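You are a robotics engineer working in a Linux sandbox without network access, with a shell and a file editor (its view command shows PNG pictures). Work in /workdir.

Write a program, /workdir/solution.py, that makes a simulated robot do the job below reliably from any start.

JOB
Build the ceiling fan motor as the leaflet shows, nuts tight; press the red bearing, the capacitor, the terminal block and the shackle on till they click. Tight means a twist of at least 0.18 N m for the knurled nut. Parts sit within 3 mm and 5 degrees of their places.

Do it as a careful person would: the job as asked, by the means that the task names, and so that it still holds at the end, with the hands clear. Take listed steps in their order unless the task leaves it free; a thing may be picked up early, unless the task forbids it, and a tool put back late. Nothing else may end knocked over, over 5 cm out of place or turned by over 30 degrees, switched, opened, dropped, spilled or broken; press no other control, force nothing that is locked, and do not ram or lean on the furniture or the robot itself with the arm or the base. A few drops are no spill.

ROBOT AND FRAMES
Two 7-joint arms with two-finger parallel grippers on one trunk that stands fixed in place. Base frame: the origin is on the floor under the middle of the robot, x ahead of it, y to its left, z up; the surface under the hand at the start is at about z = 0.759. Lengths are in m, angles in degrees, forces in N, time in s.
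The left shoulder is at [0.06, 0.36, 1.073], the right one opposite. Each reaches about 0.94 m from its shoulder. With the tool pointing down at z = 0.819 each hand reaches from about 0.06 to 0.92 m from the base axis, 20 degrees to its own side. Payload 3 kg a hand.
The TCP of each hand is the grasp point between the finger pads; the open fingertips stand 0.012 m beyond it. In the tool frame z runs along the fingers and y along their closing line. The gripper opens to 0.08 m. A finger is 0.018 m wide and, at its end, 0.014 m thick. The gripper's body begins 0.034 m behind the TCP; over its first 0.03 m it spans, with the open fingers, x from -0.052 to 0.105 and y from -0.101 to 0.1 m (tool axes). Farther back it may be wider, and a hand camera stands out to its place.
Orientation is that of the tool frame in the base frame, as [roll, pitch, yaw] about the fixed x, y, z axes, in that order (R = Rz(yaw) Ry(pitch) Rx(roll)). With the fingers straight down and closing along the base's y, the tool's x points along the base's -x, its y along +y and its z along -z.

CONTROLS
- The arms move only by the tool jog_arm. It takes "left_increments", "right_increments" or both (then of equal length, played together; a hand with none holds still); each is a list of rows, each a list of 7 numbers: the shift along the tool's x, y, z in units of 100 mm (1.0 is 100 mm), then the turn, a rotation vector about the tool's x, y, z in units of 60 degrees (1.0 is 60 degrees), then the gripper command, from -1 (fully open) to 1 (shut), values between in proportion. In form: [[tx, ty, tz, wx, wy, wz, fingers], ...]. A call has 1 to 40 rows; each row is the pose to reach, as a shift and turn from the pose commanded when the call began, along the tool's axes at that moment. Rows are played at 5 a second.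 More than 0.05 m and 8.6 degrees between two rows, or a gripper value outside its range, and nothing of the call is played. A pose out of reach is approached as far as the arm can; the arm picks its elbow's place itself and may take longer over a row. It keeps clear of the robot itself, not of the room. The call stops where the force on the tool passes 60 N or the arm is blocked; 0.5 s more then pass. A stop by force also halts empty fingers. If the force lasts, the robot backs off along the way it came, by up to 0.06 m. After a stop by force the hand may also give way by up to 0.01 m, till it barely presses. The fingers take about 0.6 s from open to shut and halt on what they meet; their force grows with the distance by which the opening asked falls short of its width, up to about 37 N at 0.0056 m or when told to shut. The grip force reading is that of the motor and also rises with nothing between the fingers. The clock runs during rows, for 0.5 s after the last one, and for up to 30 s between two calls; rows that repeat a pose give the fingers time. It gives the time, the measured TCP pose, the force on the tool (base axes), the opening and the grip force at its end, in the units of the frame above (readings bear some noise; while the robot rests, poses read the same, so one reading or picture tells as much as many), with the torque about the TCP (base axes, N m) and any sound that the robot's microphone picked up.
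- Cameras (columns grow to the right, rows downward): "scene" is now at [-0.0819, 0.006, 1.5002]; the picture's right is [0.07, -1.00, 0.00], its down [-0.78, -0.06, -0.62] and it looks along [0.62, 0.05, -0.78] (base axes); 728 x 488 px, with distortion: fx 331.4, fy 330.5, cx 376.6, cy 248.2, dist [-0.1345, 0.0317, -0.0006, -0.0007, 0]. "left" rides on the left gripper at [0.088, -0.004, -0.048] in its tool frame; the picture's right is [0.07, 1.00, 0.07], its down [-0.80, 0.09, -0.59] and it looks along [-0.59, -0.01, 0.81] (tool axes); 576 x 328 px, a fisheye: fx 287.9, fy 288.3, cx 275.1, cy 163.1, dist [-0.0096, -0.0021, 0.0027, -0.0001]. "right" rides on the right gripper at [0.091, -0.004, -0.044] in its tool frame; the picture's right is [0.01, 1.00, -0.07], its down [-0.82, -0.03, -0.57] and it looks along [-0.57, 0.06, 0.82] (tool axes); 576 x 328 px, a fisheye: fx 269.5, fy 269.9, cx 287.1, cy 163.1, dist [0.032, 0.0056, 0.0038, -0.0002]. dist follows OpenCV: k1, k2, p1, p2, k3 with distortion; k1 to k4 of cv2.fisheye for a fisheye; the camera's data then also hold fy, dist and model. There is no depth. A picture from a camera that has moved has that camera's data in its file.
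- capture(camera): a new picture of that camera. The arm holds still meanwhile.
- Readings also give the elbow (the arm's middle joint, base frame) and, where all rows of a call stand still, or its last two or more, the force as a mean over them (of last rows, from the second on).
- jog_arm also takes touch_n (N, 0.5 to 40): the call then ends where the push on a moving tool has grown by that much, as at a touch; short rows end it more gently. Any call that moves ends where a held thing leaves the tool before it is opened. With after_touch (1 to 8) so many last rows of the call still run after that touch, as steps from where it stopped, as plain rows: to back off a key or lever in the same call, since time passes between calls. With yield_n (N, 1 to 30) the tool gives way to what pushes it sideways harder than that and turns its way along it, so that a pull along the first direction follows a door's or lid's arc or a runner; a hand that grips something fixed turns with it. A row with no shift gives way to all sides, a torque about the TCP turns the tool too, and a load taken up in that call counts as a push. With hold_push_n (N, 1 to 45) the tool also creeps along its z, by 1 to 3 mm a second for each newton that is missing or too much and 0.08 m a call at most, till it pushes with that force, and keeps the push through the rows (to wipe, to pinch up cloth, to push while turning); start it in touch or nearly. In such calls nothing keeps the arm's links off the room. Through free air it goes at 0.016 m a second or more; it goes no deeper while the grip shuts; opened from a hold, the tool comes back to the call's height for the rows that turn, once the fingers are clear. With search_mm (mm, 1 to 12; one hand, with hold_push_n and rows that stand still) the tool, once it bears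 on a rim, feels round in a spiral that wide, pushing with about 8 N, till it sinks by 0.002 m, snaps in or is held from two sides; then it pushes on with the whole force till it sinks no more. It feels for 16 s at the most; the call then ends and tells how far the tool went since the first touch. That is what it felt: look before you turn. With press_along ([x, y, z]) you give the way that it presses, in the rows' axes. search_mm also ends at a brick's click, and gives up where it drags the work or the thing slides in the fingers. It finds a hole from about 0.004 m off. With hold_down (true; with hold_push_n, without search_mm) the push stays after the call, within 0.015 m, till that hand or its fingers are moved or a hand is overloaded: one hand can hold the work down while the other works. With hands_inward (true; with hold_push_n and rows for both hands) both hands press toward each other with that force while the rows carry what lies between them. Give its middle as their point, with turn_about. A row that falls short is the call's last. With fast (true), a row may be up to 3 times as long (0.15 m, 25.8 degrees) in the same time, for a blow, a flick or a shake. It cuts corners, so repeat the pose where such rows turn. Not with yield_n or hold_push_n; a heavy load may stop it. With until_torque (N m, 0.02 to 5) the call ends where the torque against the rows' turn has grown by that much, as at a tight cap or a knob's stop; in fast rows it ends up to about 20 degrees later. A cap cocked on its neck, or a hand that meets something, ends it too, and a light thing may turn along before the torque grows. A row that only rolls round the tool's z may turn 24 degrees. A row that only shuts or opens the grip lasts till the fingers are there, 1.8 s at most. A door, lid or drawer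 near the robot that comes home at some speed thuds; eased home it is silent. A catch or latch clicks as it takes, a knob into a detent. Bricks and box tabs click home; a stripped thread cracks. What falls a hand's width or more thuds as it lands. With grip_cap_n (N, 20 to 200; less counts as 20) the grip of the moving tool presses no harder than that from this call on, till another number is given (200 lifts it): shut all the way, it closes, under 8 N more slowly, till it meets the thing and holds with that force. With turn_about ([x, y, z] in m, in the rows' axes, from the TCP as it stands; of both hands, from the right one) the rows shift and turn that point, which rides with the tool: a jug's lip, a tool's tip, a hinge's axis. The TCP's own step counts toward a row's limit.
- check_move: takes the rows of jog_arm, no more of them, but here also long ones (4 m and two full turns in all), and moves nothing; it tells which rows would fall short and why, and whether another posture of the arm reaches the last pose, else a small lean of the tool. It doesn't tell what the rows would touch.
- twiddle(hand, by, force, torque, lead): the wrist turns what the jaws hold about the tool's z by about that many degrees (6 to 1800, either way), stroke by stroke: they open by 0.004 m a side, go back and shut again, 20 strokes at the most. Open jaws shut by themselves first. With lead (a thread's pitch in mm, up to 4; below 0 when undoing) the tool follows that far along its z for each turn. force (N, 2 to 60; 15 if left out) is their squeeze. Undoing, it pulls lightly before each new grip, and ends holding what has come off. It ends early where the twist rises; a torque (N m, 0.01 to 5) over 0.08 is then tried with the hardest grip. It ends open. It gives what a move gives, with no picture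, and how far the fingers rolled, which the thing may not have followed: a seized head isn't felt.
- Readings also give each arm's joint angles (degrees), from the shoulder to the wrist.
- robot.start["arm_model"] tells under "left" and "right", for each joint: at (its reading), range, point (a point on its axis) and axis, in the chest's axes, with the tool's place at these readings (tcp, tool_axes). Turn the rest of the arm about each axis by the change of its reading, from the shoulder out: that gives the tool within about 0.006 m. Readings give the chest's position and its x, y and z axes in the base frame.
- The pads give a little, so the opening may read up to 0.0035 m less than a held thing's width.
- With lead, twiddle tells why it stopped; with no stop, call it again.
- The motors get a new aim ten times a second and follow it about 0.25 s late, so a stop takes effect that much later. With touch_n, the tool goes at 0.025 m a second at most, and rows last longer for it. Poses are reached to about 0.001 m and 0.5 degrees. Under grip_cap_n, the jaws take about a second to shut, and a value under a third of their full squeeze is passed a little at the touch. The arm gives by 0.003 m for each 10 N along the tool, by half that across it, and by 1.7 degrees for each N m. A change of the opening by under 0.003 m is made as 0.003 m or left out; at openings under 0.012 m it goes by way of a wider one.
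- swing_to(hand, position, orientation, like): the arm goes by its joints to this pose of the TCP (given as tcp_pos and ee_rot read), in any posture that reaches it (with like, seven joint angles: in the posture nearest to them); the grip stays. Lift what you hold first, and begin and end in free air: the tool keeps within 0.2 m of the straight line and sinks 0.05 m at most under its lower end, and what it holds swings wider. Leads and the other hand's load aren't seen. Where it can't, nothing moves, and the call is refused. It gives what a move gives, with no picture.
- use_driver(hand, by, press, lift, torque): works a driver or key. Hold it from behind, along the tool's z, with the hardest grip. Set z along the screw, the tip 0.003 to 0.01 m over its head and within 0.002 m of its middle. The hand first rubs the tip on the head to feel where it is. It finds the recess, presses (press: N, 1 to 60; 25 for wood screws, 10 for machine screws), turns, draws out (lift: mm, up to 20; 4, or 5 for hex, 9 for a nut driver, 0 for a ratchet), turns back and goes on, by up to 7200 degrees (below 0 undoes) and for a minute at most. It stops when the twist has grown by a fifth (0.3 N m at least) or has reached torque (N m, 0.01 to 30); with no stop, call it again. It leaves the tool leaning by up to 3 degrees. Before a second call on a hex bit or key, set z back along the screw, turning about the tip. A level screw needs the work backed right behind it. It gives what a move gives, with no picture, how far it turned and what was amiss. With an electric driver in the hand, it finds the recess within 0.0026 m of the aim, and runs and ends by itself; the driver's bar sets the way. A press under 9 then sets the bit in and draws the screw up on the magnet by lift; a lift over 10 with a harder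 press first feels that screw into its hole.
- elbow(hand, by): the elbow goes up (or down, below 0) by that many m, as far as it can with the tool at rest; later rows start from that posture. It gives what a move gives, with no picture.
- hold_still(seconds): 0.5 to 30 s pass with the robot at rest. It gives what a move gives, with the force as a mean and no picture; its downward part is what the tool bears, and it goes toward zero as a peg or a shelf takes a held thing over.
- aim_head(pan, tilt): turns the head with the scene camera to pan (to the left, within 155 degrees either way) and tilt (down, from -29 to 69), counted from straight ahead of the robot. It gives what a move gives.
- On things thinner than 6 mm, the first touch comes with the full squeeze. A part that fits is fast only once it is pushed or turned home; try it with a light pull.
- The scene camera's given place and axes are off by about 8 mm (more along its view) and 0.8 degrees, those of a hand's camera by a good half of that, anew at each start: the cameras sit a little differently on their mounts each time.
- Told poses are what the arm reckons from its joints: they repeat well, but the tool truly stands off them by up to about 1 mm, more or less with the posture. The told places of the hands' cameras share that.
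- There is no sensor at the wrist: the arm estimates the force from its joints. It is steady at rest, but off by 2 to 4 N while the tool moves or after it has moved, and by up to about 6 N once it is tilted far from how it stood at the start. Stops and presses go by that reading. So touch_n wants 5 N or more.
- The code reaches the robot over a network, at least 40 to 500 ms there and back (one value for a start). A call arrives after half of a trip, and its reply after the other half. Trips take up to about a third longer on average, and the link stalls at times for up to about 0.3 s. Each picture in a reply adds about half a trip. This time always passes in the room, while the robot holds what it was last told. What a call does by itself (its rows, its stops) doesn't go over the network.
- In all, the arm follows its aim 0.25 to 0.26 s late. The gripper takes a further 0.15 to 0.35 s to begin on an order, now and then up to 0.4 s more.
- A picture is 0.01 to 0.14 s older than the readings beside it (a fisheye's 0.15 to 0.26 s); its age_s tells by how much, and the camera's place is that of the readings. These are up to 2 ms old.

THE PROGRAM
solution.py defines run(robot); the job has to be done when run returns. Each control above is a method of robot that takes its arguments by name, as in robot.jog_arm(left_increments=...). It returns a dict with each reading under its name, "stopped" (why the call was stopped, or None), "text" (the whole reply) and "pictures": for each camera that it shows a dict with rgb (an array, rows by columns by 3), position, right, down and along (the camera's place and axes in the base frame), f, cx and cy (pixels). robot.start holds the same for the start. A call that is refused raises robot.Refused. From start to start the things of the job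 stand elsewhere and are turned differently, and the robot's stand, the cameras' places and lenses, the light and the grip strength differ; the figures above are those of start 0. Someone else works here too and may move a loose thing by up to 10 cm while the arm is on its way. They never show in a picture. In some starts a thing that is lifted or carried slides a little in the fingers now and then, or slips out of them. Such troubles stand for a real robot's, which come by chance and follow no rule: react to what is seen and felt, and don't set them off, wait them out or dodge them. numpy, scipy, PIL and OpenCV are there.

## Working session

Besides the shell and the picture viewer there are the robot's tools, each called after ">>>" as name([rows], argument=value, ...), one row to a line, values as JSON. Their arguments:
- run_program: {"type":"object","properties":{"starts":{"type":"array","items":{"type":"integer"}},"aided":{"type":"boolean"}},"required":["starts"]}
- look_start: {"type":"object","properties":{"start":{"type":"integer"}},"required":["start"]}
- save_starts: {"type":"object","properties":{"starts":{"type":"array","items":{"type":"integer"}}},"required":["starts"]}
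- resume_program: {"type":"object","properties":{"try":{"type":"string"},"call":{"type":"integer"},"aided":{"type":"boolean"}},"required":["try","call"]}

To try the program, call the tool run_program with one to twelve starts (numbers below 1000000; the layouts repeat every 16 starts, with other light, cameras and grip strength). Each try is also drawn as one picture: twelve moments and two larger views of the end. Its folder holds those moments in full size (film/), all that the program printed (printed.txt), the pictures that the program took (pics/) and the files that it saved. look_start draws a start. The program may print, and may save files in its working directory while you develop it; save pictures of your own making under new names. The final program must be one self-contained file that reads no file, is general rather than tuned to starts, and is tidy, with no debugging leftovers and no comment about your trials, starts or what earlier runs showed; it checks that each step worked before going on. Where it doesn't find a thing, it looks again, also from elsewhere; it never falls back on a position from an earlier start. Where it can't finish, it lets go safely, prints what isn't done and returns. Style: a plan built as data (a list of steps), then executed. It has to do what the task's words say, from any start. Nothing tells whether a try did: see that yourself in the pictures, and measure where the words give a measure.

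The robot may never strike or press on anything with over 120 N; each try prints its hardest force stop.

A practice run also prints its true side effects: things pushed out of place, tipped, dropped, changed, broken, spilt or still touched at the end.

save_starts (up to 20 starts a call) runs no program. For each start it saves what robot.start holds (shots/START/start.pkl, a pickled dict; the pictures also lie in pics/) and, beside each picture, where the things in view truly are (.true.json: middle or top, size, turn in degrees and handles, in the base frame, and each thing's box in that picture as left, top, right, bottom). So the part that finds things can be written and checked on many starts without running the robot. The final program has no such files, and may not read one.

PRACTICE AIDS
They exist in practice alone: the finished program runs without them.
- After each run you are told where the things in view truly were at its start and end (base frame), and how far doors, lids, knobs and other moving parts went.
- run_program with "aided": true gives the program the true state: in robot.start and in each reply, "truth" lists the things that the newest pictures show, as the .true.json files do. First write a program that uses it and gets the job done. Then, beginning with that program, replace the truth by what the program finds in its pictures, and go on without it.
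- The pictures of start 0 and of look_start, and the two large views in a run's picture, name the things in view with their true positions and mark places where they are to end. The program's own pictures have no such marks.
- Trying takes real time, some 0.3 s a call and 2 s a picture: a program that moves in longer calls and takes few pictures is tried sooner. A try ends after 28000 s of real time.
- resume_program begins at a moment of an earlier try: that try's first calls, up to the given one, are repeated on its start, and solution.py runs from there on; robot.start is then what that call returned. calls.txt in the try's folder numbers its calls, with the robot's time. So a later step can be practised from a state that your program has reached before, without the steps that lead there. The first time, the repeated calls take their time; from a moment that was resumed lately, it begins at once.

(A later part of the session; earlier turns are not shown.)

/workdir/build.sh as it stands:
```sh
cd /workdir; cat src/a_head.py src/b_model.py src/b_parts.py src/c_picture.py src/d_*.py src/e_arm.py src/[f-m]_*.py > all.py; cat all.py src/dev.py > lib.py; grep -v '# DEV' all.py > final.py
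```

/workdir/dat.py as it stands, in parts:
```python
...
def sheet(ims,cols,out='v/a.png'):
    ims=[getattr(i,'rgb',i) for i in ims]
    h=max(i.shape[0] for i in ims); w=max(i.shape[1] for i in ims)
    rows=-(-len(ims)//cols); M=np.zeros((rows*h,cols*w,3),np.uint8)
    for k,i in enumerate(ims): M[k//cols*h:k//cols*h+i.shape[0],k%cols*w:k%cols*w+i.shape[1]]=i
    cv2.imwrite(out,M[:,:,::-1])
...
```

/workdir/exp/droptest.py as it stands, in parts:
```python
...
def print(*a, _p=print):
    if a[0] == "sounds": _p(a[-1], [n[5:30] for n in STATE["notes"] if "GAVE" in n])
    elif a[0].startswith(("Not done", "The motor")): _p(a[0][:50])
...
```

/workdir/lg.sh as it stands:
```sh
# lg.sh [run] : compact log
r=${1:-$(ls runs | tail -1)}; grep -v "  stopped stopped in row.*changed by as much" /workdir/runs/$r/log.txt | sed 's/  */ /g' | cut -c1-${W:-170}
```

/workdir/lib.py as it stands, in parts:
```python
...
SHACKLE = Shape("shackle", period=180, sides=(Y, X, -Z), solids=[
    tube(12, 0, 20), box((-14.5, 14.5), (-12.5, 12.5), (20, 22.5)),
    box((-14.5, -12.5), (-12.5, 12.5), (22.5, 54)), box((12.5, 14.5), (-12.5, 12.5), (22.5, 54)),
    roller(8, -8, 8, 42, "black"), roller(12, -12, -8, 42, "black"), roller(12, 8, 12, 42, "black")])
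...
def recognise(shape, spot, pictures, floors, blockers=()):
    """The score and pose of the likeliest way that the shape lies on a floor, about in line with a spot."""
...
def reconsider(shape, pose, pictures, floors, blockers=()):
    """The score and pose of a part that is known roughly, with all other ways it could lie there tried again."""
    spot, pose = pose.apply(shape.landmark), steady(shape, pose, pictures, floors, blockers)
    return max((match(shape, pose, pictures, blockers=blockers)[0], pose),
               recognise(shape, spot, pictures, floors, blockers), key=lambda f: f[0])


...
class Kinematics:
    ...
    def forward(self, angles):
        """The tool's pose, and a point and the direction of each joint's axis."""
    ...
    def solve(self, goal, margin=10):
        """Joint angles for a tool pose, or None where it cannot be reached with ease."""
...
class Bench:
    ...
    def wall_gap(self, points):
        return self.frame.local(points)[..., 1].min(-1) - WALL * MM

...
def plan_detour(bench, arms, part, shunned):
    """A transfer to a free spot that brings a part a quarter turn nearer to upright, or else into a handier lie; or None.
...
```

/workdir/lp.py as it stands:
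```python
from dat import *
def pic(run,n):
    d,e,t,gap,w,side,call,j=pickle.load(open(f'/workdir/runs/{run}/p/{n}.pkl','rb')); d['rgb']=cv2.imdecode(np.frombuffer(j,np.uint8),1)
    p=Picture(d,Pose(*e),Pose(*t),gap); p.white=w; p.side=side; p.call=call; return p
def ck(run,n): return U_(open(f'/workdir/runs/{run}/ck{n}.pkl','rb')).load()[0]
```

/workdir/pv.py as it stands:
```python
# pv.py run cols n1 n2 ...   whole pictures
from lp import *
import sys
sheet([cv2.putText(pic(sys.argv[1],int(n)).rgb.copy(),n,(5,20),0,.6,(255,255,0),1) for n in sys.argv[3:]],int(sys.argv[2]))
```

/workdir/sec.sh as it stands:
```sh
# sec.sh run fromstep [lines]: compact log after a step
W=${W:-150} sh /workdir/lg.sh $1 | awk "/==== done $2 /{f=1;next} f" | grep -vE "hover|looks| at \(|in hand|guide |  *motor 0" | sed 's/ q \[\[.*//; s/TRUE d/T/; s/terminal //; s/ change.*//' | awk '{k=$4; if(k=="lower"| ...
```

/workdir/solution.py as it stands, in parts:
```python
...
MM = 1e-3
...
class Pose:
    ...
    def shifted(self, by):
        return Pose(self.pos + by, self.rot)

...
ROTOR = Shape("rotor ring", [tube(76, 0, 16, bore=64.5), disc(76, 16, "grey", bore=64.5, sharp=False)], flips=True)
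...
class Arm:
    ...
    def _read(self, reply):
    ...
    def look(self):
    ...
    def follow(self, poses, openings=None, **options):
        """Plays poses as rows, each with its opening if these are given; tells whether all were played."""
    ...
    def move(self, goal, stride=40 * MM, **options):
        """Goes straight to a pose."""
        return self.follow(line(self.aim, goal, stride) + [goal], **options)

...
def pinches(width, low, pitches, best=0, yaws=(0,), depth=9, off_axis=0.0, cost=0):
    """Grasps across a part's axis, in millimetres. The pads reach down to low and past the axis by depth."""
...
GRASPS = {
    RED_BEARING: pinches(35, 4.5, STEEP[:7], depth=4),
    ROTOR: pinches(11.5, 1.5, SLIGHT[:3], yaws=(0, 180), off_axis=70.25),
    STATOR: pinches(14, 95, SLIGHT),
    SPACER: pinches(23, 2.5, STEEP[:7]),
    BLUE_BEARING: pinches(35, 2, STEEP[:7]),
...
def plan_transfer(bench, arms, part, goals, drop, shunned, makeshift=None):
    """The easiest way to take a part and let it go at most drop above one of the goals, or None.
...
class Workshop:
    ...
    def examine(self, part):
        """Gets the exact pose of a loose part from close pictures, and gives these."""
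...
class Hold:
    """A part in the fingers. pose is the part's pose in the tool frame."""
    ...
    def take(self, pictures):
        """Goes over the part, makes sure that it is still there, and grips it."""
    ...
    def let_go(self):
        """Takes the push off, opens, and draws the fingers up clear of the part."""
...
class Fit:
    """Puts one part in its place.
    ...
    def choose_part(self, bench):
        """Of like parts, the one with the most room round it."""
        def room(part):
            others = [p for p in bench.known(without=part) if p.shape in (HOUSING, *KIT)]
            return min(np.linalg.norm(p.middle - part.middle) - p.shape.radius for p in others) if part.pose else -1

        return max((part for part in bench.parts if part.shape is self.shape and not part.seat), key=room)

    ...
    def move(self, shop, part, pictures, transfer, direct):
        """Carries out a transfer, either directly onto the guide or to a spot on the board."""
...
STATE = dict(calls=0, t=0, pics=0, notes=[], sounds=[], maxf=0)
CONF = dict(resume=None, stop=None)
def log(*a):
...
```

```bash
cd /workdir; W=170 sh lg.sh 045_start66 | awk '/==== done 21 /{f=1;next} f' | grep -vE "  *motor 0|carrier 0|guide " | head -60
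```

```text
1198 2089 p219 examine shackle 0.51 (563.3 -454.9 777.8) tilt 75.61 yaw 148.32 change (-0.5 -0.6 0.5)
1198 2089 p219 plan shackle right cost 15.76 pitch 30.68 open 51.00 yaws -301.68 -313.02 tilts 45.00 30.68 rise 0.00
1202 2096 p220 hover 0.55 (-0.1 0.1 0.0) -0.16 (0.1 0.2 0.0)
1205 2102 p220 down (-0.5 0.1 -0.0) (1.0 0.2 2.4) None
1206 2103 p220 gripped True 29.00 34.00 (-0.7 -0.3 -0.1) 34.10
1208 2106 p220 TROUBLE press on the shackle the fingers missed the shackle ['attempt', 'do', 'fetch', 'move', 'take']
1216 2115 p222 examine shackle 0.48 (564.5 -456.2 777.3) tilt 76.01 yaw 151.27 change (1.3 -1.4 -0.5)
1216 2115 p222 plan shackle right cost 22.25 pitch 31.07 open 51.00 yaws -298.73 -313.01 tilts 45.00 31.07 rise 0.00
1220 2123 p223 hover 0.53 (-0.0 -0.1 0.0) 0.01 (-0.2 -0.1 0.0)
1222 2127 p223 down (-0.2 -0.1 0.6) (0.7 0.2 1.7) None
1223 2129 p223 gripped True 29.00 34.00 (-0.2 -0.1 0.2) 33.90
1225 2132 p223 TROUBLE press on the shackle the fingers missed the shackle ['attempt', 'do', 'fetch', 'move', 'take']
1233 2142 p225 examine shackle 0.49 (565.9 -458.0 776.6) tilt 76.96 yaw 152.82 change (1.4 -1.7 -0.8)
1233 2142 p225 plan shackle right cost 27.08 pitch 32.01 open 50.00 yaws -297.18 -313.36 tilts 45.00 32.01 rise 0.00
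1237 2149 p226 hover 0.45 (0.1 -0.1 0.0) 0.11 (-0.0 -0.1 0.0)
1239 2153 p226 down (0.9 -0.2 0.1) (2.1 0.1 2.8) None
1240 2155 p226 gripped True 29.00 33.00 (0.7 -0.2 -0.2) 34.20
1242 2158 p226 TROUBLE press on the shackle the fingers missed the shackle ['attempt', 'do', 'fetch', 'move', 'take']
1250 2167 p228 examine shackle 0.49 (567.6 -459.6 777.0) tilt 77.37 yaw 155.29 change (1.6 -1.5 0.4)
1250 2167 p228 plan shackle right cost 32.74 pitch 32.40 open 50.00 yaws -294.71 -313.59 tilts 45.00 32.40 rise 0.00
1254 2175 p229 hover 0.55 (-0.0 -0.0 0.0) -0.04 (-0.2 0.1 0.0)
1256 2179 p229 down (-0.4 -0.2 -0.0) (0.3 -1.0 3.5) None
1257 2181 p229 gripped True 29.00 33.00 (-0.3 -0.3 -0.0) 34.10
1259 2184 p229 TROUBLE press on the shackle the fingers missed the shackle ['attempt', 'do', 'fetch', 'move', 'take']
1267 2194 p231 examine shackle 0.50 (567.7 -460.4 776.7) tilt 77.47 yaw 157.83 change (0.1 -0.8 -0.3)
1267 2194 p231 plan shackle right cost 38.85 pitch 32.50 open 50.00 yaws -292.17 -313.71 tilts 45.00 32.50 rise 0.00
1271 2200 p232 hover 0.43 (0.0 -0.0 0.0) 0.00 (-0.6 0.1 0.0)
1273 2204 p232 down (0.7 -0.4 -0.3) (0.2 0.2 0.9) None
1274 2206 p232 gripped True 29.00 33.00 (0.5 -0.0 -0.3) 33.90
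1276 2209 p232 TROUBLE press on the shackle the fingers missed the shackle ['attempt', 'do', 'fetch', 'move', 'take']
1283 2218 p234 examine shackle 0.51 (568.5 -461.1 776.6) tilt 78.07 yaw 159.41 change (0.8 -0.7 -0.1)
1283 2218 p234 plan shackle right cost 43.85 pitch 33.09 open 49.00 yaws -290.59 -313.90 tilts 45.00 33.09 rise 0.00
1287 2225 p235 hover 0.45 (-0.0 -0.0 0.0) -0.04 (-0.3 -0.0 0.0)
1289 2229 p235 down (0.1 -0.4 0.6) (0.4 1.2 0.9) None
1290 2231 p235 gripped True 29.00 32.00 (0.1 -0.4 0.5) 33.80
1294 2237 p236 stopped stopped in row 16 (right hand): the arm was blocked (forearm on something outside); the commanded pose is now the measured one (515.8 -357.5 810.4)
1298 2245 p236 lower 7 (-0.3 0.3 2.0) F (-2.2 0.6 4.5) heard: snap
1299 2246 p236 unload (0.8 0.4 -1.1) (557.6 -485.4 771.0)
1301 2249 p236 TROUBLE press on the shackle the right arm did not get through (stopped in row 16 (right hand): the arm was blocked (forearm on something outside); the com
1310 2259 p236 END [('lower housing', [515.7, 20.2, 821.8])]
```

```bash
cd /workdir; ls runs/045_start66 runs/045_start66/film; grep -E "^ *129[0-9] " runs/045_start66/log.txt | cut -c1-400; grep -E "^ *129[1-5]" runs/045_start66/calls.txt | cut -c1-300; cat src/dev.py
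```

```text
runs/045_start66:
calls.txt
ck1.pkl
ck10.pkl
ck11.pkl
ck12.pkl
ck13.pkl
ck14.pkl
ck15.pkl
ck16.pkl
ck17.pkl
ck18.pkl
ck19.pkl
ck2.pkl
ck20.pkl
ck21.pkl
ck3.pkl
ck4.pkl
ck5.pkl
ck6.pkl
ck7.pkl
ck8.pkl
ck9.pkl
film
film.png
log.txt
p
pics
printed.txt
solution.py

runs/045_start66/film:
00_0s.png
01_54s.png
02_108s.png
03_222s.png
04_346s.png
05_536s.png
06_784s.png
07_965s.png
08_1199s.png
09_1562s.png
10_1924s.png
11_2259s.png
1290 2231 p235 gripped True 29.00 32.00 (0.1 -0.4 0.5) 33.80
1294 2237 p236   stopped stopped in row 16 (right hand): the arm was blocked (forearm on something outside); the commanded pose is now the measured one (515.8 -357.5 810.4) (-0.7 2.6 1.6)
1298 2245 p236 lower 7 (-0.3 0.3 2.0) F (-2.2 0.6 4.5) heard: snap
1299 2246 p236   unload (0.8 0.4 -1.1) (557.6 -485.4 771.0)
1291 2231.1 s capture
1292 2232.5 s jog_arm
1293 2232.7 s check_move
1294 2237.1 s jog_arm
1295 2238.5 s jog_arm


import os, pickle, time, sys, io, traceback
FINDS = {}
STATE = dict(calls=0, t=0, pics=0, notes=[], sounds=[], maxf=0)
CONF = dict(resume=None, stop=None)
def log(*a):
    def f(v):
        if isinstance(v, np.ndarray): return "(" + " ".join("%.1f" % x for x in v.ravel() * 1000) + ")"
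        if isinstance(v, (float, np.floating)): return "%.2f" % v
        return str(v)
    line = "%4d %4.0f p%d " % (STATE["calls"], STATE["t"], STATE["pics"]) + " ".join(f(v) for v in a)
    if a[0] in ("SLID", "searched", "missing", "check_move", "motor not seen", "NOTE"): STATE["notes"].append(str(STATE["calls"]) + ":" + " ".join(f(v) for v in a)[:40])
    if os.getcwd() != "/workdir":
        with open("log.txt", "a") as o: o.write(line + "\n")
    elif os.environ.get("V"): print(line)
def truth(shape, pose):
    t = STATE.get("truth")
    if not t: return ""
    t = t["things"] if isinstance(t, dict) else t
    m = pose.apply(shape.middle); t = [x for x in t if shape.name.split()[-1] == x["name"].split()[-1] and "centre" in x]
    if not t: return "TRUE none"
    x = min(t, key=lambda x: np.linalg.norm(x["centre"] - m))
    return "TRUE d%s yaw %s tilt %s z %s" % (((x["centre"] - m) / MM).round(1).tolist(), x.get("yaw"), x.get("tilt"), x.get("foot_top_z"))
def log_reply(arm):
    r = arm.reply; STATE["t"] = r["t"]; STATE["maxf"] = max(STATE["maxf"], np.linalg.norm(arm.force))
    h = [l for l in r["text"].splitlines() if "heard" in l]
    if h: STATE["sounds"].append("%d:%s" % (STATE["calls"], h[0][7:30])); log("  ~", h)
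    if arm.stopped and "as much as" not in arm.stopped: log("  stopped", arm.stopped, arm.pose.pos, arm.force * MM)
    if np.linalg.norm(arm.force[:2]) > 14: log("  SIDEFORCE", arm.force * MM, arm.pose.pos)
def log_picture(arm, picture, data):
    STATE["pics"] += 1
    os.makedirs("p", exist_ok=True)
    d = {k: v for k, v in data.items() if k != "rgb"}
    pickle.dump((d, (arm.mount_error.pos, arm.mount_error.rot), (arm.pose.pos, arm.pose.rot), arm.gap, picture.white, arm.side, STATE["calls"], cv2.imencode(".jpg", picture.rgb, [1, 97, cv2.IMWRITE_JPEG_SAMPLING_FACTOR, 0x111111])[1].tobytes()), open("p/%d.pkl" % STATE["pics"], "wb"))
def log_trouble(step, trouble):
    log("TROUBLE", step.name, trouble, [f.name for f in traceback.extract_tb(trouble.__traceback__)])
SHAPES = {s.name: s for s in (HOUSING, *KIT, *PROPS.values())}
CLASSES = {k: v for k, v in list(globals().items()) if isinstance(v, type) and v.__module__ == Pose.__module__}
class P_(pickle.Pickler):
    def persistent_id(self, o):
        if isinstance(o, Shape): return ("s", o.name)
        if isinstance(o, type) and CLASSES.get(o.__name__) is o: return ("c", o.__name__)
        if o is STATE.get("robot", 0): return ("r", 0)
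class U_(pickle.Unpickler):
    def persistent_load(self, i): return SHAPES[i[1]] if i[0] == "s" else CLASSES[i[1]] if i[0] == "c" else STATE.get("robot")
def checkpoint(shop, plan):
    n = len(make_plan()) - len(plan)
    log("==== done", n, make_plan()[n - 1].name, "q", [a.angles.round().astype(int).tolist() for a in shop.arms])
    with open("ck%d.pkl" % n, "wb") as o: P_(o).dump((shop, STATE["calls"]))
    if CONF["stop"] == n: del plan[:]
def restore(shop, plan):
    for k in CONF.get("skip", ()): plan[k - 1].do = lambda shop: None
    if CONF["resume"]:
        name, n = CONF["resume"]
        fresh = shop
        shop, calls = U_(open("/workdir/runs/%s/ck%d.pkl" % (name, n), "rb")).load()
        for a, b in zip([shop, *shop.arms], [fresh, *fresh.arms]): a.__dict__ = {**b.__dict__, **a.__dict__}
        for a, b in zip(shop.arms, fresh.arms): a.body = b.body
        STATE["calls"] += CONF.get("call", calls)
        for p in shop.bench.known(): p.pose = Pose(p.pose.pos, Rotation.from_matrix(p.pose.rot).as_matrix())
        for a in shop.arms: a._read(STATE["robot"].start)
        return shop, plan[n:]
    return shop, plan
def summary(shop):
    log("END", [(p.shape.name, (p.middle * 1000).round(1).tolist()) for p in shop.bench.fitted()][:1])
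    print("sounds", *STATE["sounds"], "| notes", STATE["notes"][:12], "| maxF %.0f pics %d cpu %.0f" % (STATE["maxf"], STATE["pics"], time.process_time()))
class Counting:
    def __init__(self, robot): self._r = robot
    def __getattr__(self, k):
        v = getattr(self._r, k)
        if k in ("start", "Refused"): return v
        def call(*a, **kw):
            STATE["calls"] += 1
            r = v(*a, **kw)
            if r.get("truth"): STATE["truth"] = r["truth"]
            return r
        return call
_run = run
def run(robot):
    STATE["robot"] = Counting(robot)
    _run(STATE["robot"])
```

```bash
cd /workdir; python - <<'E'
from PIL import Image
a=Image.open('runs/045_start66/film/11_2259s.png'); print(a.size)
E
python pv.py 045_start66 2 234 235 236 >/dev/null; python - <<'E'
from PIL import Image
a=Image.open('/workdir/runs/045_start66/film/11_2259s.png').convert('RGB'); b=Image.open('/workdir/v/a.png').convert('RGB')
a.thumbnail((576,328)); b.paste(a,(576,328)); b.save('/workdir/v/b.png')
E
```

```text
(640, 400)
```

View /workdir/v/b.png

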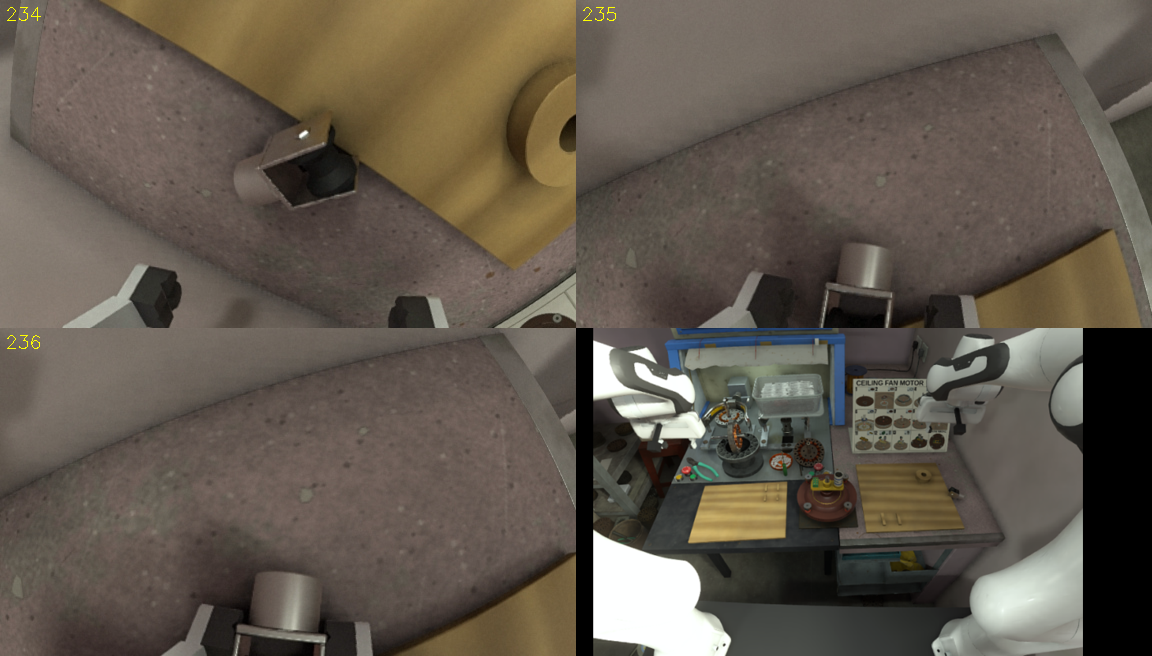

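```bash
cd /workdir; cat lp.py; cat > t70.py <<'E'
import os; os.environ['V']='1'
from lp import *
shop=ck('045_start66',21); b=shop.bench
part=[p for p in b.parts if p.shape is SHACKLE][0]
pics=[pic('045_start66',n) for n in (233,234)]
s,pose=recognise(SHACKLE,np.array([.5685,-.4611,.7766]),pics,b.floors,[])
s,pose=reconsider(SHACKLE,pose,pics,b.floors,[])
part.pose=pose; print(s,pose.tilt,part.middle)
t=plan_detour(b,shop.arms,part,[])
for tool in (pose@t.grasp.tool, t.goal@t.spin@t.grasp.tool):
    a=t.arm.kinematics.solve(tool); P,A=t.arm.kinematics.forward(a)[1:]
    print(tool.pos, a.round(), [round(b.wall_gap(p[None]),3) for p in P], A[5].round(2))
E
OMP_NUM_THREADS=1 python t70.py
```

```text
from dat import *
def pic(run,n):
    d,e,t,gap,w,side,call,j=pickle.load(open(f'/workdir/runs/{run}/p/{n}.pkl','rb')); d['rgb']=cv2.imdecode(np.frombuffer(j,np.uint8),1)
    p=Picture(d,Pose(*e),Pose(*t),gap); p.white=w; p.side=side; p.call=call; return p
def ck(run,n): return U_(open(f'/workdir/runs/{run}/ck{n}.pkl','rb')).load()[0]
0.5050216069127081 78.23803919422059 [ 0.56855455 -0.46111109  0.77660268]
   0    0 p0 plan shackle right cost 13.96 pitch 33.25 open 49.00 yaws -290.66 -313.95 tilts 45.00 33.25 rise 0.00
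[ 0.56850331 -0.46184746  0.78296664] [  0.  35.   0. 118. -50.  59. -30.] [np.float64(0.253), np.float64(0.253), np.float64(0.241), np.float64(0.237), np.float64(0.22), np.float64(0.22), np.float64(0.182)] [-0.68  0.64 -0.36]
[ 0.49753036 -0.37709322  0.79510966] [  -3.   17.    0.  145.  105.   24. -150.] [np.float64(0.253), np.float64(0.253), np.float64(0.242), np.float64(0.233), np.float64(0.21), np.float64(0.21), np.float64(0.172)] [ 0.91 -0.31  0.29]
```

```bash
cd /workdir; W=150 sh sec.sh 045_start57 7 75
```

```text
 434 736 p92 examine washer 0.64 (626.6 172.0 786.8) tilt 0.00 yaw -1.77
 434 736 p92 plan washer left cost 21.24 pitch 15.00 open 29.00 yaws -5.88 -65.65 tilts 15.00 15.00 rise 11.97
 440 752 p93 down (-0.1 -0.1 0.1) (0.9 -0.1 0.5) None
 441 754 p93 gripped True 16.30 18.00 (-0.2 -0.0 -0.0) 33.90
 453 772 p95 lower 7 (-0.2 -0.5 -0.0) F (-2.2 -0.3 0.4) 
 454 774 p95 unload (0.0 0.1 -0.3) (564.4 -81.4 837.4)
 463 786 p97 inspect 0.60 0.59 (-1.2 -0.2 0.0) tilt 4.13 yaw 0.29 
 463 786 p97 ==== done 8 put on washer 1
 470 798 p99 examine washer 0.60 (576.2 177.3 785.5) tilt 0.00 yaw 0.05
 470 798 p99 plan washer left cost 12.86 pitch 0.00 open 29.00 yaws -5.88 -45.80 tilts 0.00 0.00 rise 5.35
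 476 812 p100 down (-0.1 -0.4 -0.5) (1.0 -0.7 0.3) None
 477 814 p100 gripped True 16.30 18.00 (-0.1 -0.4 -0.4) 34.20
 485 826 p102 lower 7 (-0.2 0.3 0.4) F (1.1 -1.1 1.5) 
 486 827 p102 unload (0.9 -1.4 1.6) (447.6 61.8 831.3)
 495 839 p104 inspect 0.65 0.66 (-0.1 0.2 -0.3) tilt 3.56 yaw -0.65 
 495 839 p104 ==== done 9 put on washer 2
 501 850 p106 examine washer 0.64 (613.8 126.5 786.9) tilt 0.00 yaw -0.83
 501 850 p106 plan washer left cost 29.21 pitch 8.00 open 29.00 yaws -355.88 -335.48 tilts 8.00 8.00 rise 4.57
 507 862 p107 down (-0.1 -0.0 0.4) (1.1 -0.4 1.0) None
 508 863 p107 gripped True 16.70 18.00 (-0.1 -0.0 0.6) 34.50
 518 878 p109 lower 7 (0.4 0.1 0.2) F (0.3 -0.5 0.9) 
 519 879 p109 unload (0.2 -0.7 1.0) (577.7 49.0 830.3)
 528 892 p111 inspect 0.57 0.58 (-0.6 -0.5 0.3) tilt 2.10 yaw -0.56 
 528 892 p111 ==== done 10 put on washer 3
 535 904 p113 examine washer 0.68 (571.7 132.7 787.0) tilt 0.00 yaw -3.10
 535 904 p113 plan washer left cost 39.04 pitch 12.40 open 29.00 yaws -4.55 -154.45 tilts 12.40 12.40 rise 7.22
 541 916 p114 down (-0.6 -0.1 0.5) (1.1 -0.7 1.2) touch
 542 917 p114 gripped True 16.30 18.00 (-0.6 -0.1 0.5) 34.20
 546 922 p115 stopped stopped in row 13 (left hand): the held thing left the tool; the commanded pose is now the measured one (523.0 22.4 937.7) (0.7 
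 546 922 p115 TROUBLE put on washer 4 the left arm did not get through (stopped in row 13 (left hand): the held thing left the tool; the commanded pos
 553 932 p117 inspect 0.14 0.21 (-0.9 -0.6 1.1) tilt 18.19 yaw -1.66 
 558 946 p117 press 5.30 -1.10 (-0.9 -2.0) (0.5 -0.3) (-0.0 0.0 -10.0) 
 559 948 p117 press 9.80 -1.10 (-2.0 -0.9) (0.6 -0.4) (-0.0 0.0 -10.0) 
 560 949 p117 press 14.20 -1.10 (-3.2 0.4) (0.6 -0.5) (-0.0 0.0 -10.0) 
  ...4  561 950 p117 press 18.50 -1.10 (-4.2 2.0) (0.7 -0.5) (-0.0 0.0 -10.0) 
 570 964 p119 inspect 0.12 0.12 (-0.3 -0.1 8.1) tilt 2.28 yaw 0.15 
 570 964 p119 TROUBLE put on washer 4 the washer is not home ['attempt', 'do']
 576 972 p121 inspect 0.12 0.11 (-0.1 -0.2 8.0) tilt 3.87 yaw -0.00 
 585 988 p124 rummaged washer 0.23 (540.6 -91.9 834.3) 31.95 20
 594 1005 p126 examine washer 0.04 (543.5 -91.7 833.7) tilt 0.00 yaw -3.69
 594 1005 p126 found washer (615.2 94.9 780.9) tilt 34.47 [0.47, 0.48, 0.47, 0.32, 0.32, 0.0]
 604 1021 p128 examine washer 0.03 (624.4 98.9 775.8) tilt 11.91 yaw 0.45
 614 1039 p131 rummaged washer 0.56 (556.0 -65.1 831.2) 49.90 18
 624 1059 p133 examine washer 0.14 (557.1 -64.3 831.6) tilt 68.94 yaw 28.14
 624 1059 p133 TROUBLE put on washer 4 the washer is not where it seemed to be ['attempt', 'do', 'fetch', 'examine']
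 630 1068 p135 inspect 0.08 0.04 (2.9 -0.5 3.1) tilt 10.90 yaw -0.13 
 641 1088 p138 rummaged washer 0.23 (534.1 -75.8 844.5) 31.24 20
 687 1148 p152 TROUBLE put on washer 4 the washer is not to be seen ['attempt', 'do', 'fetch', 'examine', 'seek']
 693 1158 p154 inspect 0.17 0.15 (0.2 -0.6 7.9) tilt 2.28 yaw 0.33 
 698 1171 p154 press 4.80 -1.10 (2.0 0.7) (0.4 -0.3) (0.0 -0.0 -10.0) 
 699 1172 p154 press 8.60 -1.20 (1.1 1.7) (0.5 -0.6) (0.0 -0.0 -10.0) 
 700 1174 p154 press 12.80 -1.20 (-0.4 3.1) (0.7 -0.8) (0.0 -0.0 -10.0) 
  ...4  701 1175 p154 press 16.80 -1.20 (-1.0 3.8) (0.7 -1.1) (0.0 -0.0 -10.0) 
 709 1187 p156 inspect 0.09 0.10 (0.3 -3.6 4.6) tilt 7.05 yaw 0.02 
 709 1187 p156 TROUBLE put on washer 4 the washer is not home ['attempt', 'do']
 715 1196 p158 inspect 0.12 0.07 (0.6 -0.5 7.1) tilt 6.15 yaw -0.03 
 724 1211 p161 rummaged washer 0.22 (601.2 -15.8 831.9) 39.49 20
 770 1270 p175 TROUBLE put on washer 4 the washer is not to be seen ['attempt', 'do', 'fetch', 'examine', 'seek']
 778 1283 p175 END [('lower housing', [505.9, -10.0, 830.8])]
```

```bash
cd /workdir; W=150 sh sec.sh 045_start61 7 16; python - <<'E'
from lp import *
for r in ('045_start61','045_start57'):
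    s=ck(r,7); print(s.bench.frame.pos, s.bench.frame.yaw, s.bench.housing.pose.pos)
E
grep -h "left the tool" runs/0[34]*/log.txt | grep -c stopped.stopped; for f in runs/0[34]*/log.txt; do grep -H "TROUBLE.*left the tool" $f | sed 's/.log.txt: *[0-9]* *[0-9]* p[0-9]* TROUBLE//; s/the \(left\|right\) arm did.*in row/row/; s/ (.*//; s/runs.//'; done | tr '\n' ';'
```

```text
 495 778 p98 examine washer 0.67 (511.3 188.5 780.6) tilt 0.00 yaw -2.01
 495 778 p98 plan washer left cost 25.81 pitch 8.00 open 29.00 yaws -347.56 -45.44 tilts 8.00 8.00 rise 11.88
 501 788 p99 down (0.3 0.3 0.7) (0.2 -0.7 0.2) None
 502 790 p99 gripped True 15.80 18.00 (0.3 0.3 0.7) 56.90
 506 794 p100 ~ ['heard: thud']
 506 794 p100 stopped stopped in row 10 (left hand): the held thing left the tool; the commanded pose is now the measured one (525.7 94.2 888.7) (-0.6
 506 794 p100 TROUBLE put on washer 1 the left arm did not get through (stopped in row 10 (left hand): the held thing left the tool; the commanded pos
 514 805 p102 inspect 0.14 0.17 (1.2 -1.7 -1.7) tilt 8.31 yaw -0.26 
 520 817 p102 press 3.20 -1.00 (-0.3 0.3) (-0.1 -0.7) (-0.0 -0.0 -10.0) 
 521 818 p102 press 7.30 -1.10 (-1.3 -0.3) (0.1 -0.7) (0.0 -0.0 -10.0) 
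 522 819 p102 press 10.80 -1.10 (-0.7 0.4) (0.4 -0.9) (0.0 -0.0 -10.0) 
  ...5  524 822 p102 press 18.80 -1.10 (-3.2 3.0) (0.4 -0.9) (0.0 -0.0 -10.0) 
 533 836 p104 inspect 0.13 0.20 (1.7 -0.0 1.6) tilt 28.36 yaw 4.49 
 533 836 p104 TROUBLE put on washer 1 the washer is not home ['attempt', 'do']
 542 852 p106 examine washer 0.13 (523.1 -28.2 822.5) tilt 42.56 yaw 23.77
 542 852 p106 found washer (464.1 253.6 761.7) tilt 0.00 [0.03, 0.0, 0.0, 0.0, 0.27, 0.27]
[0.43915471 0.01841621 0.8136    ] 2.435889680258128 [0.4402187  0.01752563 0.8136    ]
[ 0.50524589 -0.00986828  0.8185    ] -5.876717375902729 [ 0.50626496 -0.009773    0.8185    ]
26
032_start0 put on washer 2 row 7;036_start4 lay in the rotor ring row 4;036_start7 slide on the blue bearing row 9;036_start7 slide on the blue bearing row 9;037_start10 press on the terminal block row 14;037_start3 slide on the carrier row 6;037_start6 slide on the collar row 14;037_start6 press on the terminal block row 11;038_start16 lay in the rotor ring row 7;038_start22 lay in the rotor ring row 11;041_start35 put on washer 4 row 11;041_start37 slide on the collar row 6;041_start41 press on the capacitor row 19;043_start43 press on the terminal block row 11;043_start47 stand the stator in the bearing row 9;043_start49 slide on the carrier row 9;045_start57 put on washer 4 row 13;045_start60 lay in the rotor ring row 7;045_start60 lay in the rotor ring row 7;045_start60 lay in the rotor ring row 6;045_start60 lay in the rotor ring row 6;045_start60 lay in the rotor ring row 5;045_start61 put on washer 1 row 10;
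```

```bash
cd /workdir; W=150 sh sec.sh 045_start61 7 32 | tail -16 | cut -c1-130; W=170 sh sec.sh 045_start60 2 44 | grep -v "inspect\|rummaged"| cut -c1-170
```

```text
 542 852 p106 found washer (464.1 253.6 761.7) tilt 0.00 [0.03, 0.0, 0.0, 0.0, 0.27, 0.27]
 551 868 p108 examine washer 0.02 (456.9 249.0 771.5) tilt 28.70 yaw 4.54
 562 886 p111 rummaged washer 0.37 (433.2 -10.5 857.7) 30.37 19
 571 902 p113 examine washer 0.02 (431.1 -9.7 855.1) tilt 28.41 yaw -3.31
 571 902 p113 TROUBLE put on washer 1 the washer is not where it seemed to be ['attempt', 'do', 'fetch', 'examine']
 577 910 p115 inspect 0.05 0.07 (4.3 3.8 8.6) tilt 37.09 yaw -7.32 
 589 930 p118 rummaged washer 0.25 (641.1 186.9 816.8) 27.38 19
 598 955 p120 examine washer 0.14 (651.4 184.4 778.8) tilt 45.45 yaw -9.15
 598 955 p120 found washer (534.8 366.7 768.6) tilt 45.13 [0.54, 0.54, 0.24, 0.25, 0.0, 0.0]
 606 970 p122 examine washer 0.27 (541.1 357.6 781.5) tilt 14.93 yaw -0.52
 606 970 p122 TROUBLE put on washer 1 there is no way to grip the washer ['attempt', 'do', 'fetch', 'hindrance']
 613 1009 p124 examine washer 0.35 (552.7 350.7 768.9) tilt 22.01 yaw 1.30
 613 1009 p124 TROUBLE put on washer 1 there is no way to grip the washer ['attempt', 'do', 'fetch', 'hindrance']
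 619 1047 p126 examine washer 0.26 (544.3 357.0 776.1) tilt 29.12 yaw -0.06
 619 1047 p126 TROUBLE put on washer 1 there is no way to grip the washer ['attempt', 'do', 'fetch', 'hindrance']
 627 1088 p126 END [('lower housing', [440.6, 18.6, 825.8])]
 188 293 p46 examine rotor ring 0.65 (540.8 -201.3 783.6) tilt 0.00 yaw -0.17
 188 293 p46 plan rotor ring right cost 1.36 pitch 0.00 open 28.50 yaws -291.00 -291.12 tilts 0.00 0.00 rise 5.50
 193 303 p47 down (-0.1 0.4 0.3) (0.9 0.6 1.0) None
 194 304 p47 gripped True 11.10 11.50 (0.0 0.3 0.5) 52.90
 198 308 p48 stopped stopped in row 7 (right hand): the held thing left the tool; the commanded pose is now the measured one (453.3 -106.7 871.9) (2.6 0.7 -1.2)
 198 308 p48 TROUBLE lay in the rotor ring the right arm did not get through (stopped in row 7 (right hand): the held thing left the tool; the commanded pose is now the m
 219 341 p55 examine rotor ring 0.67 (521.9 -161.5 783.6) tilt 0.00 yaw -0.30
 219 341 p55 plan rotor ring right cost 1.32 pitch 0.00 open 28.50 yaws -291.00 -291.11 tilts 0.00 0.00 rise 5.50
 224 351 p56 down (0.3 0.0 0.1) (0.8 1.0 0.3) None
 225 352 p56 gripped True 10.70 11.50 (0.2 0.0 0.1) 53.30
 229 356 p57 stopped stopped in row 7 (right hand): the held thing left the tool; the commanded pose is now the measured one (443.4 -98.4 872.0) (1.3 0.4 -1.2)
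 229 356 p57 TROUBLE lay in the rotor ring the right arm did not get through (stopped in row 7 (right hand): the held thing left the tool; the commanded pose is now the m
 250 388 p64 examine rotor ring 0.64 (502.5 -147.0 783.6) tilt 0.00 yaw 0.22
 250 388 p64 plan rotor ring right cost 1.60 pitch 0.00 open 28.50 yaws -341.00 -341.03 tilts 0.00 0.00 rise 5.50
 255 397 p65 down (-0.3 -0.2 0.8) (1.9 0.4 0.3) None
 256 398 p65 gripped True 11.40 11.50 (-0.3 -0.1 0.8) 52.40
 260 402 p66 stopped stopped in row 6 (right hand): the held thing left the tool; the commanded pose is now the measured one (520.8 -199.8 875.5) (1.2 0.1 0.1)
 260 402 p66 TROUBLE lay in the rotor ring the right arm did not get through (stopped in row 6 (right hand): the held thing left the tool; the commanded pose is now the m
 281 434 p73 examine rotor ring 0.67 (503.9 -161.8 783.6) tilt 0.00 yaw -0.12
 281 434 p73 plan rotor ring right cost 2.59 pitch 0.00 open 28.50 yaws -11.00 -351.20 tilts 0.00 0.00 rise 5.50
 286 442 p74 down (-0.7 -0.5 0.6) (0.4 2.2 1.8) None
 287 444 p74 gripped True 11.20 11.50 (-0.6 -0.3 0.7) 53.20
 291 448 p75 stopped stopped in row 6 (right hand): the held thing left the tool; the commanded pose is now the measured one (487.9 -208.0 874.3) (-0.7 -0.2 -1.5)
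 291 448 p75 TROUBLE lay in the rotor ring the right arm did not get through (stopped in row 6 (right hand): the held thing left the tool; the commanded pose is now the m
 312 480 p82 examine rotor ring 0.66 (505.1 -164.6 783.6) tilt 0.00 yaw -0.03
 312 480 p82 plan rotor ring right cost 2.99 pitch 0.00 open 28.50 yaws -311.00 -341.25 tilts 0.00 0.00 rise 5.50
 318 491 p83 down (0.3 0.2 0.1) (0.6 0.4 -0.6) None
 319 492 p83 gripped True 10.90 11.50 (0.3 0.2 0.1) 53.00
 323 497 p84 stopped stopped in row 13 (right hand): the force on the tool passed its limit at 140 N (the readings are from after the stop); the commanded pose is now the
 323 497 p84 TROUBLE lay in the rotor ring the right arm did not get through (stopped in row 13 (right hand): the force on the tool passed its limit at 140 N (the reading
 324 499 p84 NOTE swing off (-1.7 0.3 1.3 0.6 -0.6 -1.5 0.5) (np.float64(0.005648912968719981), np.float64(0.6781737914960408))
 344 529 p91 examine rotor ring 0.60 (536.8 -90.8 807.4) tilt 19.12 yaw 1.31
 344 529 p91 plan rotor ring right cost 4.34 pitch 0.00 open 28.50 yaws -28.56 -339.81 tilts 19.12 0.00 rise 5.50
 350 539 p92 down (-0.4 0.4 0.1) (3.5 2.2 -1.1) None
```

```bash
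cd /workdir; cat > t71.py <<'E'
from lp import *
ims=[]
for r,n in (('045_start61',121),('045_start61',122),('045_start57',122),('045_start57',123),('045_start60',48),('045_start60',49)):
    ims.append(cv2.putText(pic(r,n).rgb.copy(),r[-2:]+':'+str(n),(5,20),0,.6,(255,255,0),1))
sheet(ims,2)
E
python t71.py
```

```text
(no output)
```

View /workdir/v/a.png

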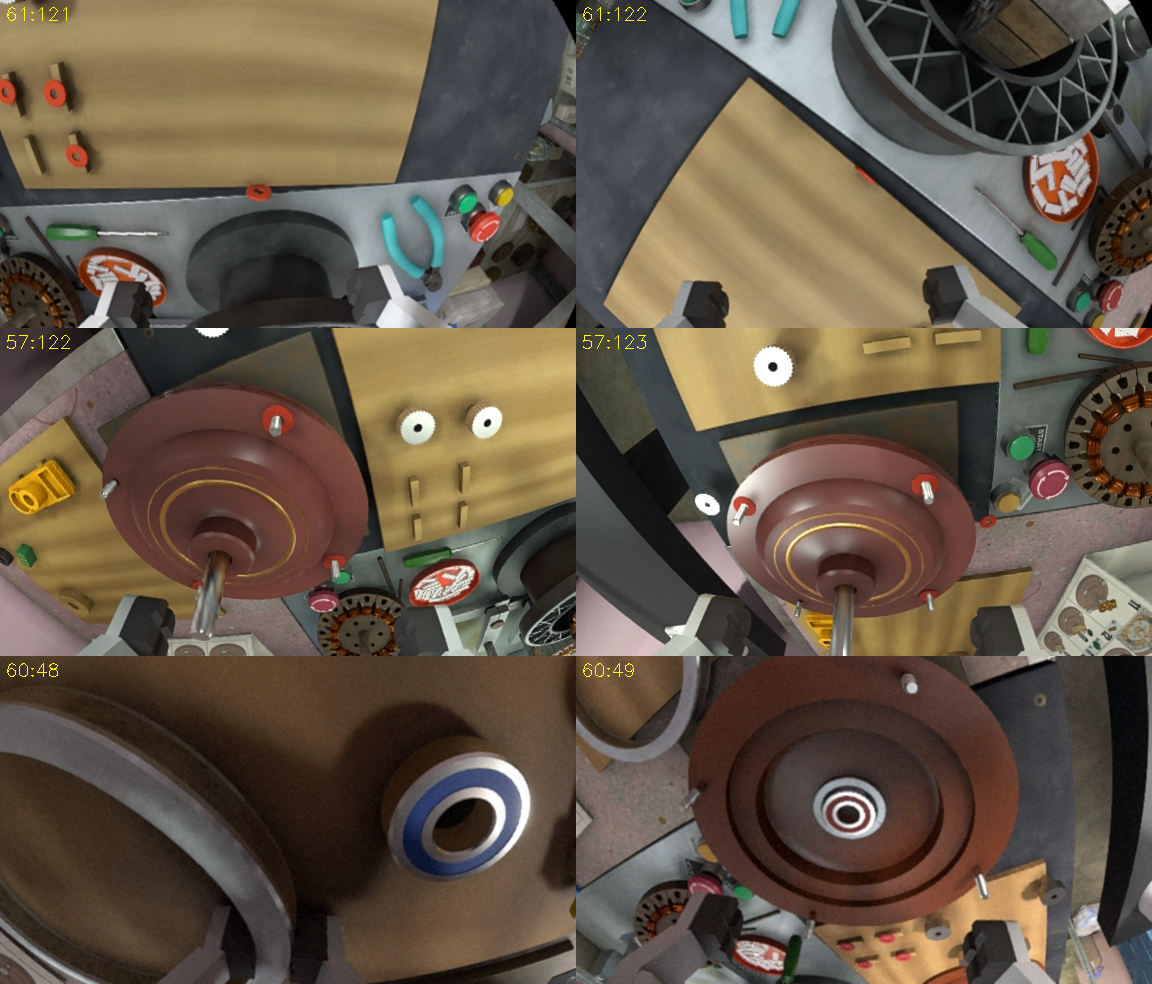

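```bash
cd /workdir; for f in runs/04[135]*/log.txt; do echo -n "$(echo $f | sed 's/runs.//; s/_start/:/; s/.log.txt//') "; awk '/==== done 2 /{f=1;next} /==== done 3 /{f=0} f' $f | grep -E "gripped|SLID|lower|left the tool;" | grep -v TROUBLE | head -3 | sed 's/  */ /g' | awk '{ if($4=="gripped") printf "g %s F%s ", $6,$11; else if($4=="SLID") printf "SLID %s %s %s ",$8,$9,$10; else if($4=="lower") printf "Fz %s ",$12; else printf "DROP "}'; echo; done | paste - - | column -t -s$'\t' | cut -c1-150; grep -n "def find_slip" -A32 src/d_wide.py; cat d.sh
```

```text
99:def find_slip(shape, pose, before, after):
100-    """How a held part has slid down or swung between two pictures, all in the tool frame; None if it has moved more."""
101-    edges, blur = shape.seen_from(before.pose.pos, pose)[0], np.arange(-1, 1.1, 0.5) * MM
102-    points = thinned((pose.apply(edges[:, None, :3]) + lattice(blur, blur, blur)).reshape(-1, 3), 6000)
103-    points = thinned(points[before.sees(points)], 600)
104-    if len(points) < 50:
105-        return Pose()
106-    was, ticks, finds = sample(before.grain, before.project(points)), np.arange(0, 9, 0.5) * MM, []
107-    shifts = np.unique((lattice(ticks, ticks) @ [-before.tool.rot[2], -after.tool.rot[2]]).round(4), axis=0)
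108-    for steps in (0, 1, -1, 2, -2, 3, -3, 5, -5):
109-        swung = Pose().turned(turn(Y, np.degrees(steps * 0.7 * MM / max(shape.radius, shape.height))), about=5 * MM * Z)
110-        now = sample(after.grain, after.project(swung.apply(points) + shifts[:, None]))
111-        scores = unit(now.reshape(len(shifts), -1)) @ unit(was.ravel()) - 0.07 * bool(steps) - 0.03 * shifts.any(1)
112-        finds.append((scores.max(), swung.shifted(shifts[scores.argmax()])))
113-        if not steps: still = scores[~shifts.any(1)][0]  # DEV
114-    score, slip = max(finds, key=lambda find: find[0])
115-    log("SLID" if not slip.near(Pose(), 1e-4, 0.1) else "in hand", score, slip.pos, turn_vector(slip.rot)[1], still)  # DEV
116-    if score > 0.5:
117-        return slip
118-    first, last = (match(shape, pose, [picture], lattice(blur, blur, blur)).max() for picture in (before, after))
119-    return Pose() if last > 0.4 * first else None
120-
121-
# usage: d.sh [stop] [run n]   (dev build; with run n prints the call to resume from)
cd /workdir; ./build.sh; cp lib.py solution.py
echo "CONF['stop']=${1:-None}" >> solution.py
if [ -n "$2" ]; then echo "CONF['resume']=('$2',$3)" >> solution.py
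t=$(grep "==== done $3 " runs/$2/log.txt | awk '{print $1}'); e=$(tail -1 runs/$2/log.txt | awk '{print $1}'); c=$(tail -1 runs/$2/calls.txt | awk '{print $1}')
grep -q " END " runs/$2/log.txt && t=$((t+c-e))
echo "CONF['call']=$t" >> solution.py; echo resume at $t; fibash: column: command not found
```

```bash
cd /workdir; for f in runs/04[135]*/log.txt; do echo -n "$(echo $f | sed 's/runs.....start//; s/.log.txt//'): "; awk '/==== done 2 /{f=1;next} /==== done 3 /{f=0} f' $f | grep -E "gripped|SLID|in hand|lower|left the tool;" | grep -v TROUBLE | head -3 | sed 's/  */ /g' | awk '{ if($4=="gripped") printf "g%.1f F%.0f ", $6,$11; else if($4=="SLID") printf "SLID %s %s ",$5,$8; else if($4=="in") printf "s%s ",$6; else if($4=="lower") printf "Fz %s ",$12; else printf "DROP "}'; echo; done | paste - - - | cut -c1-150; ./d.sh 3 045_start60 2; grep -n "def run" -B3 -A28 src/m_plan.py; grep -n ROTOR src/m_plan.py
```

```text
33: g11.0 F61 SLID 0.80 0.5) Fz 0.4) 	34: g11.1 F61 s0.86 Fz -5.1) 	35: g11.2 F46 s0.84 Fz -1.2) 
36: g11.2 F43 SLID 0.76 3.0) Fz -4.3) 	37: g11.2 F53 s0.85 Fz -2.9) 	38: g11.2 F54 s0.84 Fz -8.4) 
39: g11.1 F45 SLID 0.85 0.5) Fz -0.1) 	40: g11.1 F46 SLID 0.84 0.5) Fz -1.7) 	41: g11.0 F32 SLID 0.72 12.0) Fz -10.5) 
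42: g11.2 F36 s0.84 Fz 3.5) 	44: g11.1 F52 s0.86 Fz -3.5) 	45: g11.2 F37 SLID 0.83 0.5) Fz -0.8) 
41: g11.0 F32 SLID 0.74 17.0) Fz -10.5) 	43: g11.2 F50 SLID 0.76 1.0) Fz -7.8) 	45: 
46: 	47: g11.2 F40 SLID 0.81 0.5) Fz -3.4) 	48: g10.8 F54 s0.86 Fz 2.6) 
49: g11.2 F47 s0.80 Fz 1.0) 	50: 	51: g11.1 F38 SLID 0.77 1.0) Fz -7.4) 
52: g11.5 F33 SLID 0.78 1.5) Fz -2.4) 	53: g11.1 F55 s0.84 Fz -1.3) 	54: g11.0 F54 s0.89 Fz -0.6) 
55: g11.0 F48 s0.83 Fz 2.3) 	56: g11.3 F48 SLID 0.77 1.0) Fz -1.4) 	57: g11.0 F34 s0.82 Fz 1.4) 
58: g11.2 F63 SLID 0.76 1.0) Fz -2.7) 	59: g11.0 F56 s0.77 Fz 0.7) 	60: g11.1 F53 DROP g10.7 F53 
61: g11.0 F57 s0.83 Fz -2.5) 	62: g11.2 F45 s0.80 Fz 4.0) 	63: g11.2 F61 SLID 0.77 0.5) Fz -0.4) 
64: g11.0 F38 s0.79 Fz -1.5) 	66: g11.2 F34 s0.84 Fz 4.0) 	67: g11.4 F35 s0.85 Fz -4.1) 
resume at 182
53-            print(f"The {arm.side} hand could not be parked: {trouble}")
54-
55-
56:def run(robot):
57-    shop, plan = Workshop(robot), make_plan()
58-    shop, plan = restore(shop, plan)  # DEV
59-    while plan and attempt(plan[0], shop):
60-        plan.pop(0)
61-        checkpoint(shop, plan)  # DEV
62-    clear_hands(shop)
63-    print("Not done: " + "; ".join(step.name for step in plan) if plan else "The motor is built.")
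64-    summary(shop)  # DEV
13:        Fit("lay in the rotor ring", ROTOR, seat_at(-7), HOUSING, 7, 9),
```

```bash
cd /workdir; cat > exp/rot1.py <<'E'

def rot_truth():
    t = STATE["truth"]; t = t["things"] if isinstance(t, dict) else t
    return [(x["centre"], x.get("tilt"), x.get("foot_top_z")) for x in t if "rotor" in x["name"]]
def _do(self, shop):
    bench = shop.bench; part = self.choose_part(bench)
    for name, low, pitch, cap in CONF["variants"]:
        GRASPS[ROTOR] = pinches(11.5, low, [pitch], yaws=(0, 180), off_axis=70.25)
        pictures = shop.examine(part)
        transfer = plan_transfer(bench, shop.arms, part, [part.pose], 9 * MM, [])
        hold = Hold(shop, part, transfer); arm = hold.arm
        arm.follow([arm.aim], grip_cap_n=cap)
        hold.take(pictures); start = arm.aim
        arm._read(shop.robot.hold_still(seconds=1)); f0, t0 = arm.force, arm.torque
        log("VARIANT", name, arm.gap / MM, arm.squeeze)
        for dz, wait in ((4, 0), (10, 0), (20, 0), (20, 6)):
            arm.move(start.shifted(dz * MM * Z), 2 * MM)
            arm._read(shop.robot.hold_still(seconds=0.6 + wait)); arm.look()
            log("  LIFT", dz, arm.gap / MM, arm.squeeze, (arm.force - f0) * MM, (arm.torque - t0), rot_truth())
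        arm.move(start, 2 * MM); hold.let_go()
Fit.do = _do
CONF["variants"] = [("std", 1.5, 0, 200), ("deep", 0.3, 0, 200), ("cap28", 1.5, 0, 28), ("pitch30", 1.0, 30, 200)]
E
./d.sh 3 045_start60 2; cat exp/rot1.py >> solution.py
```

```text
resume at 182
```

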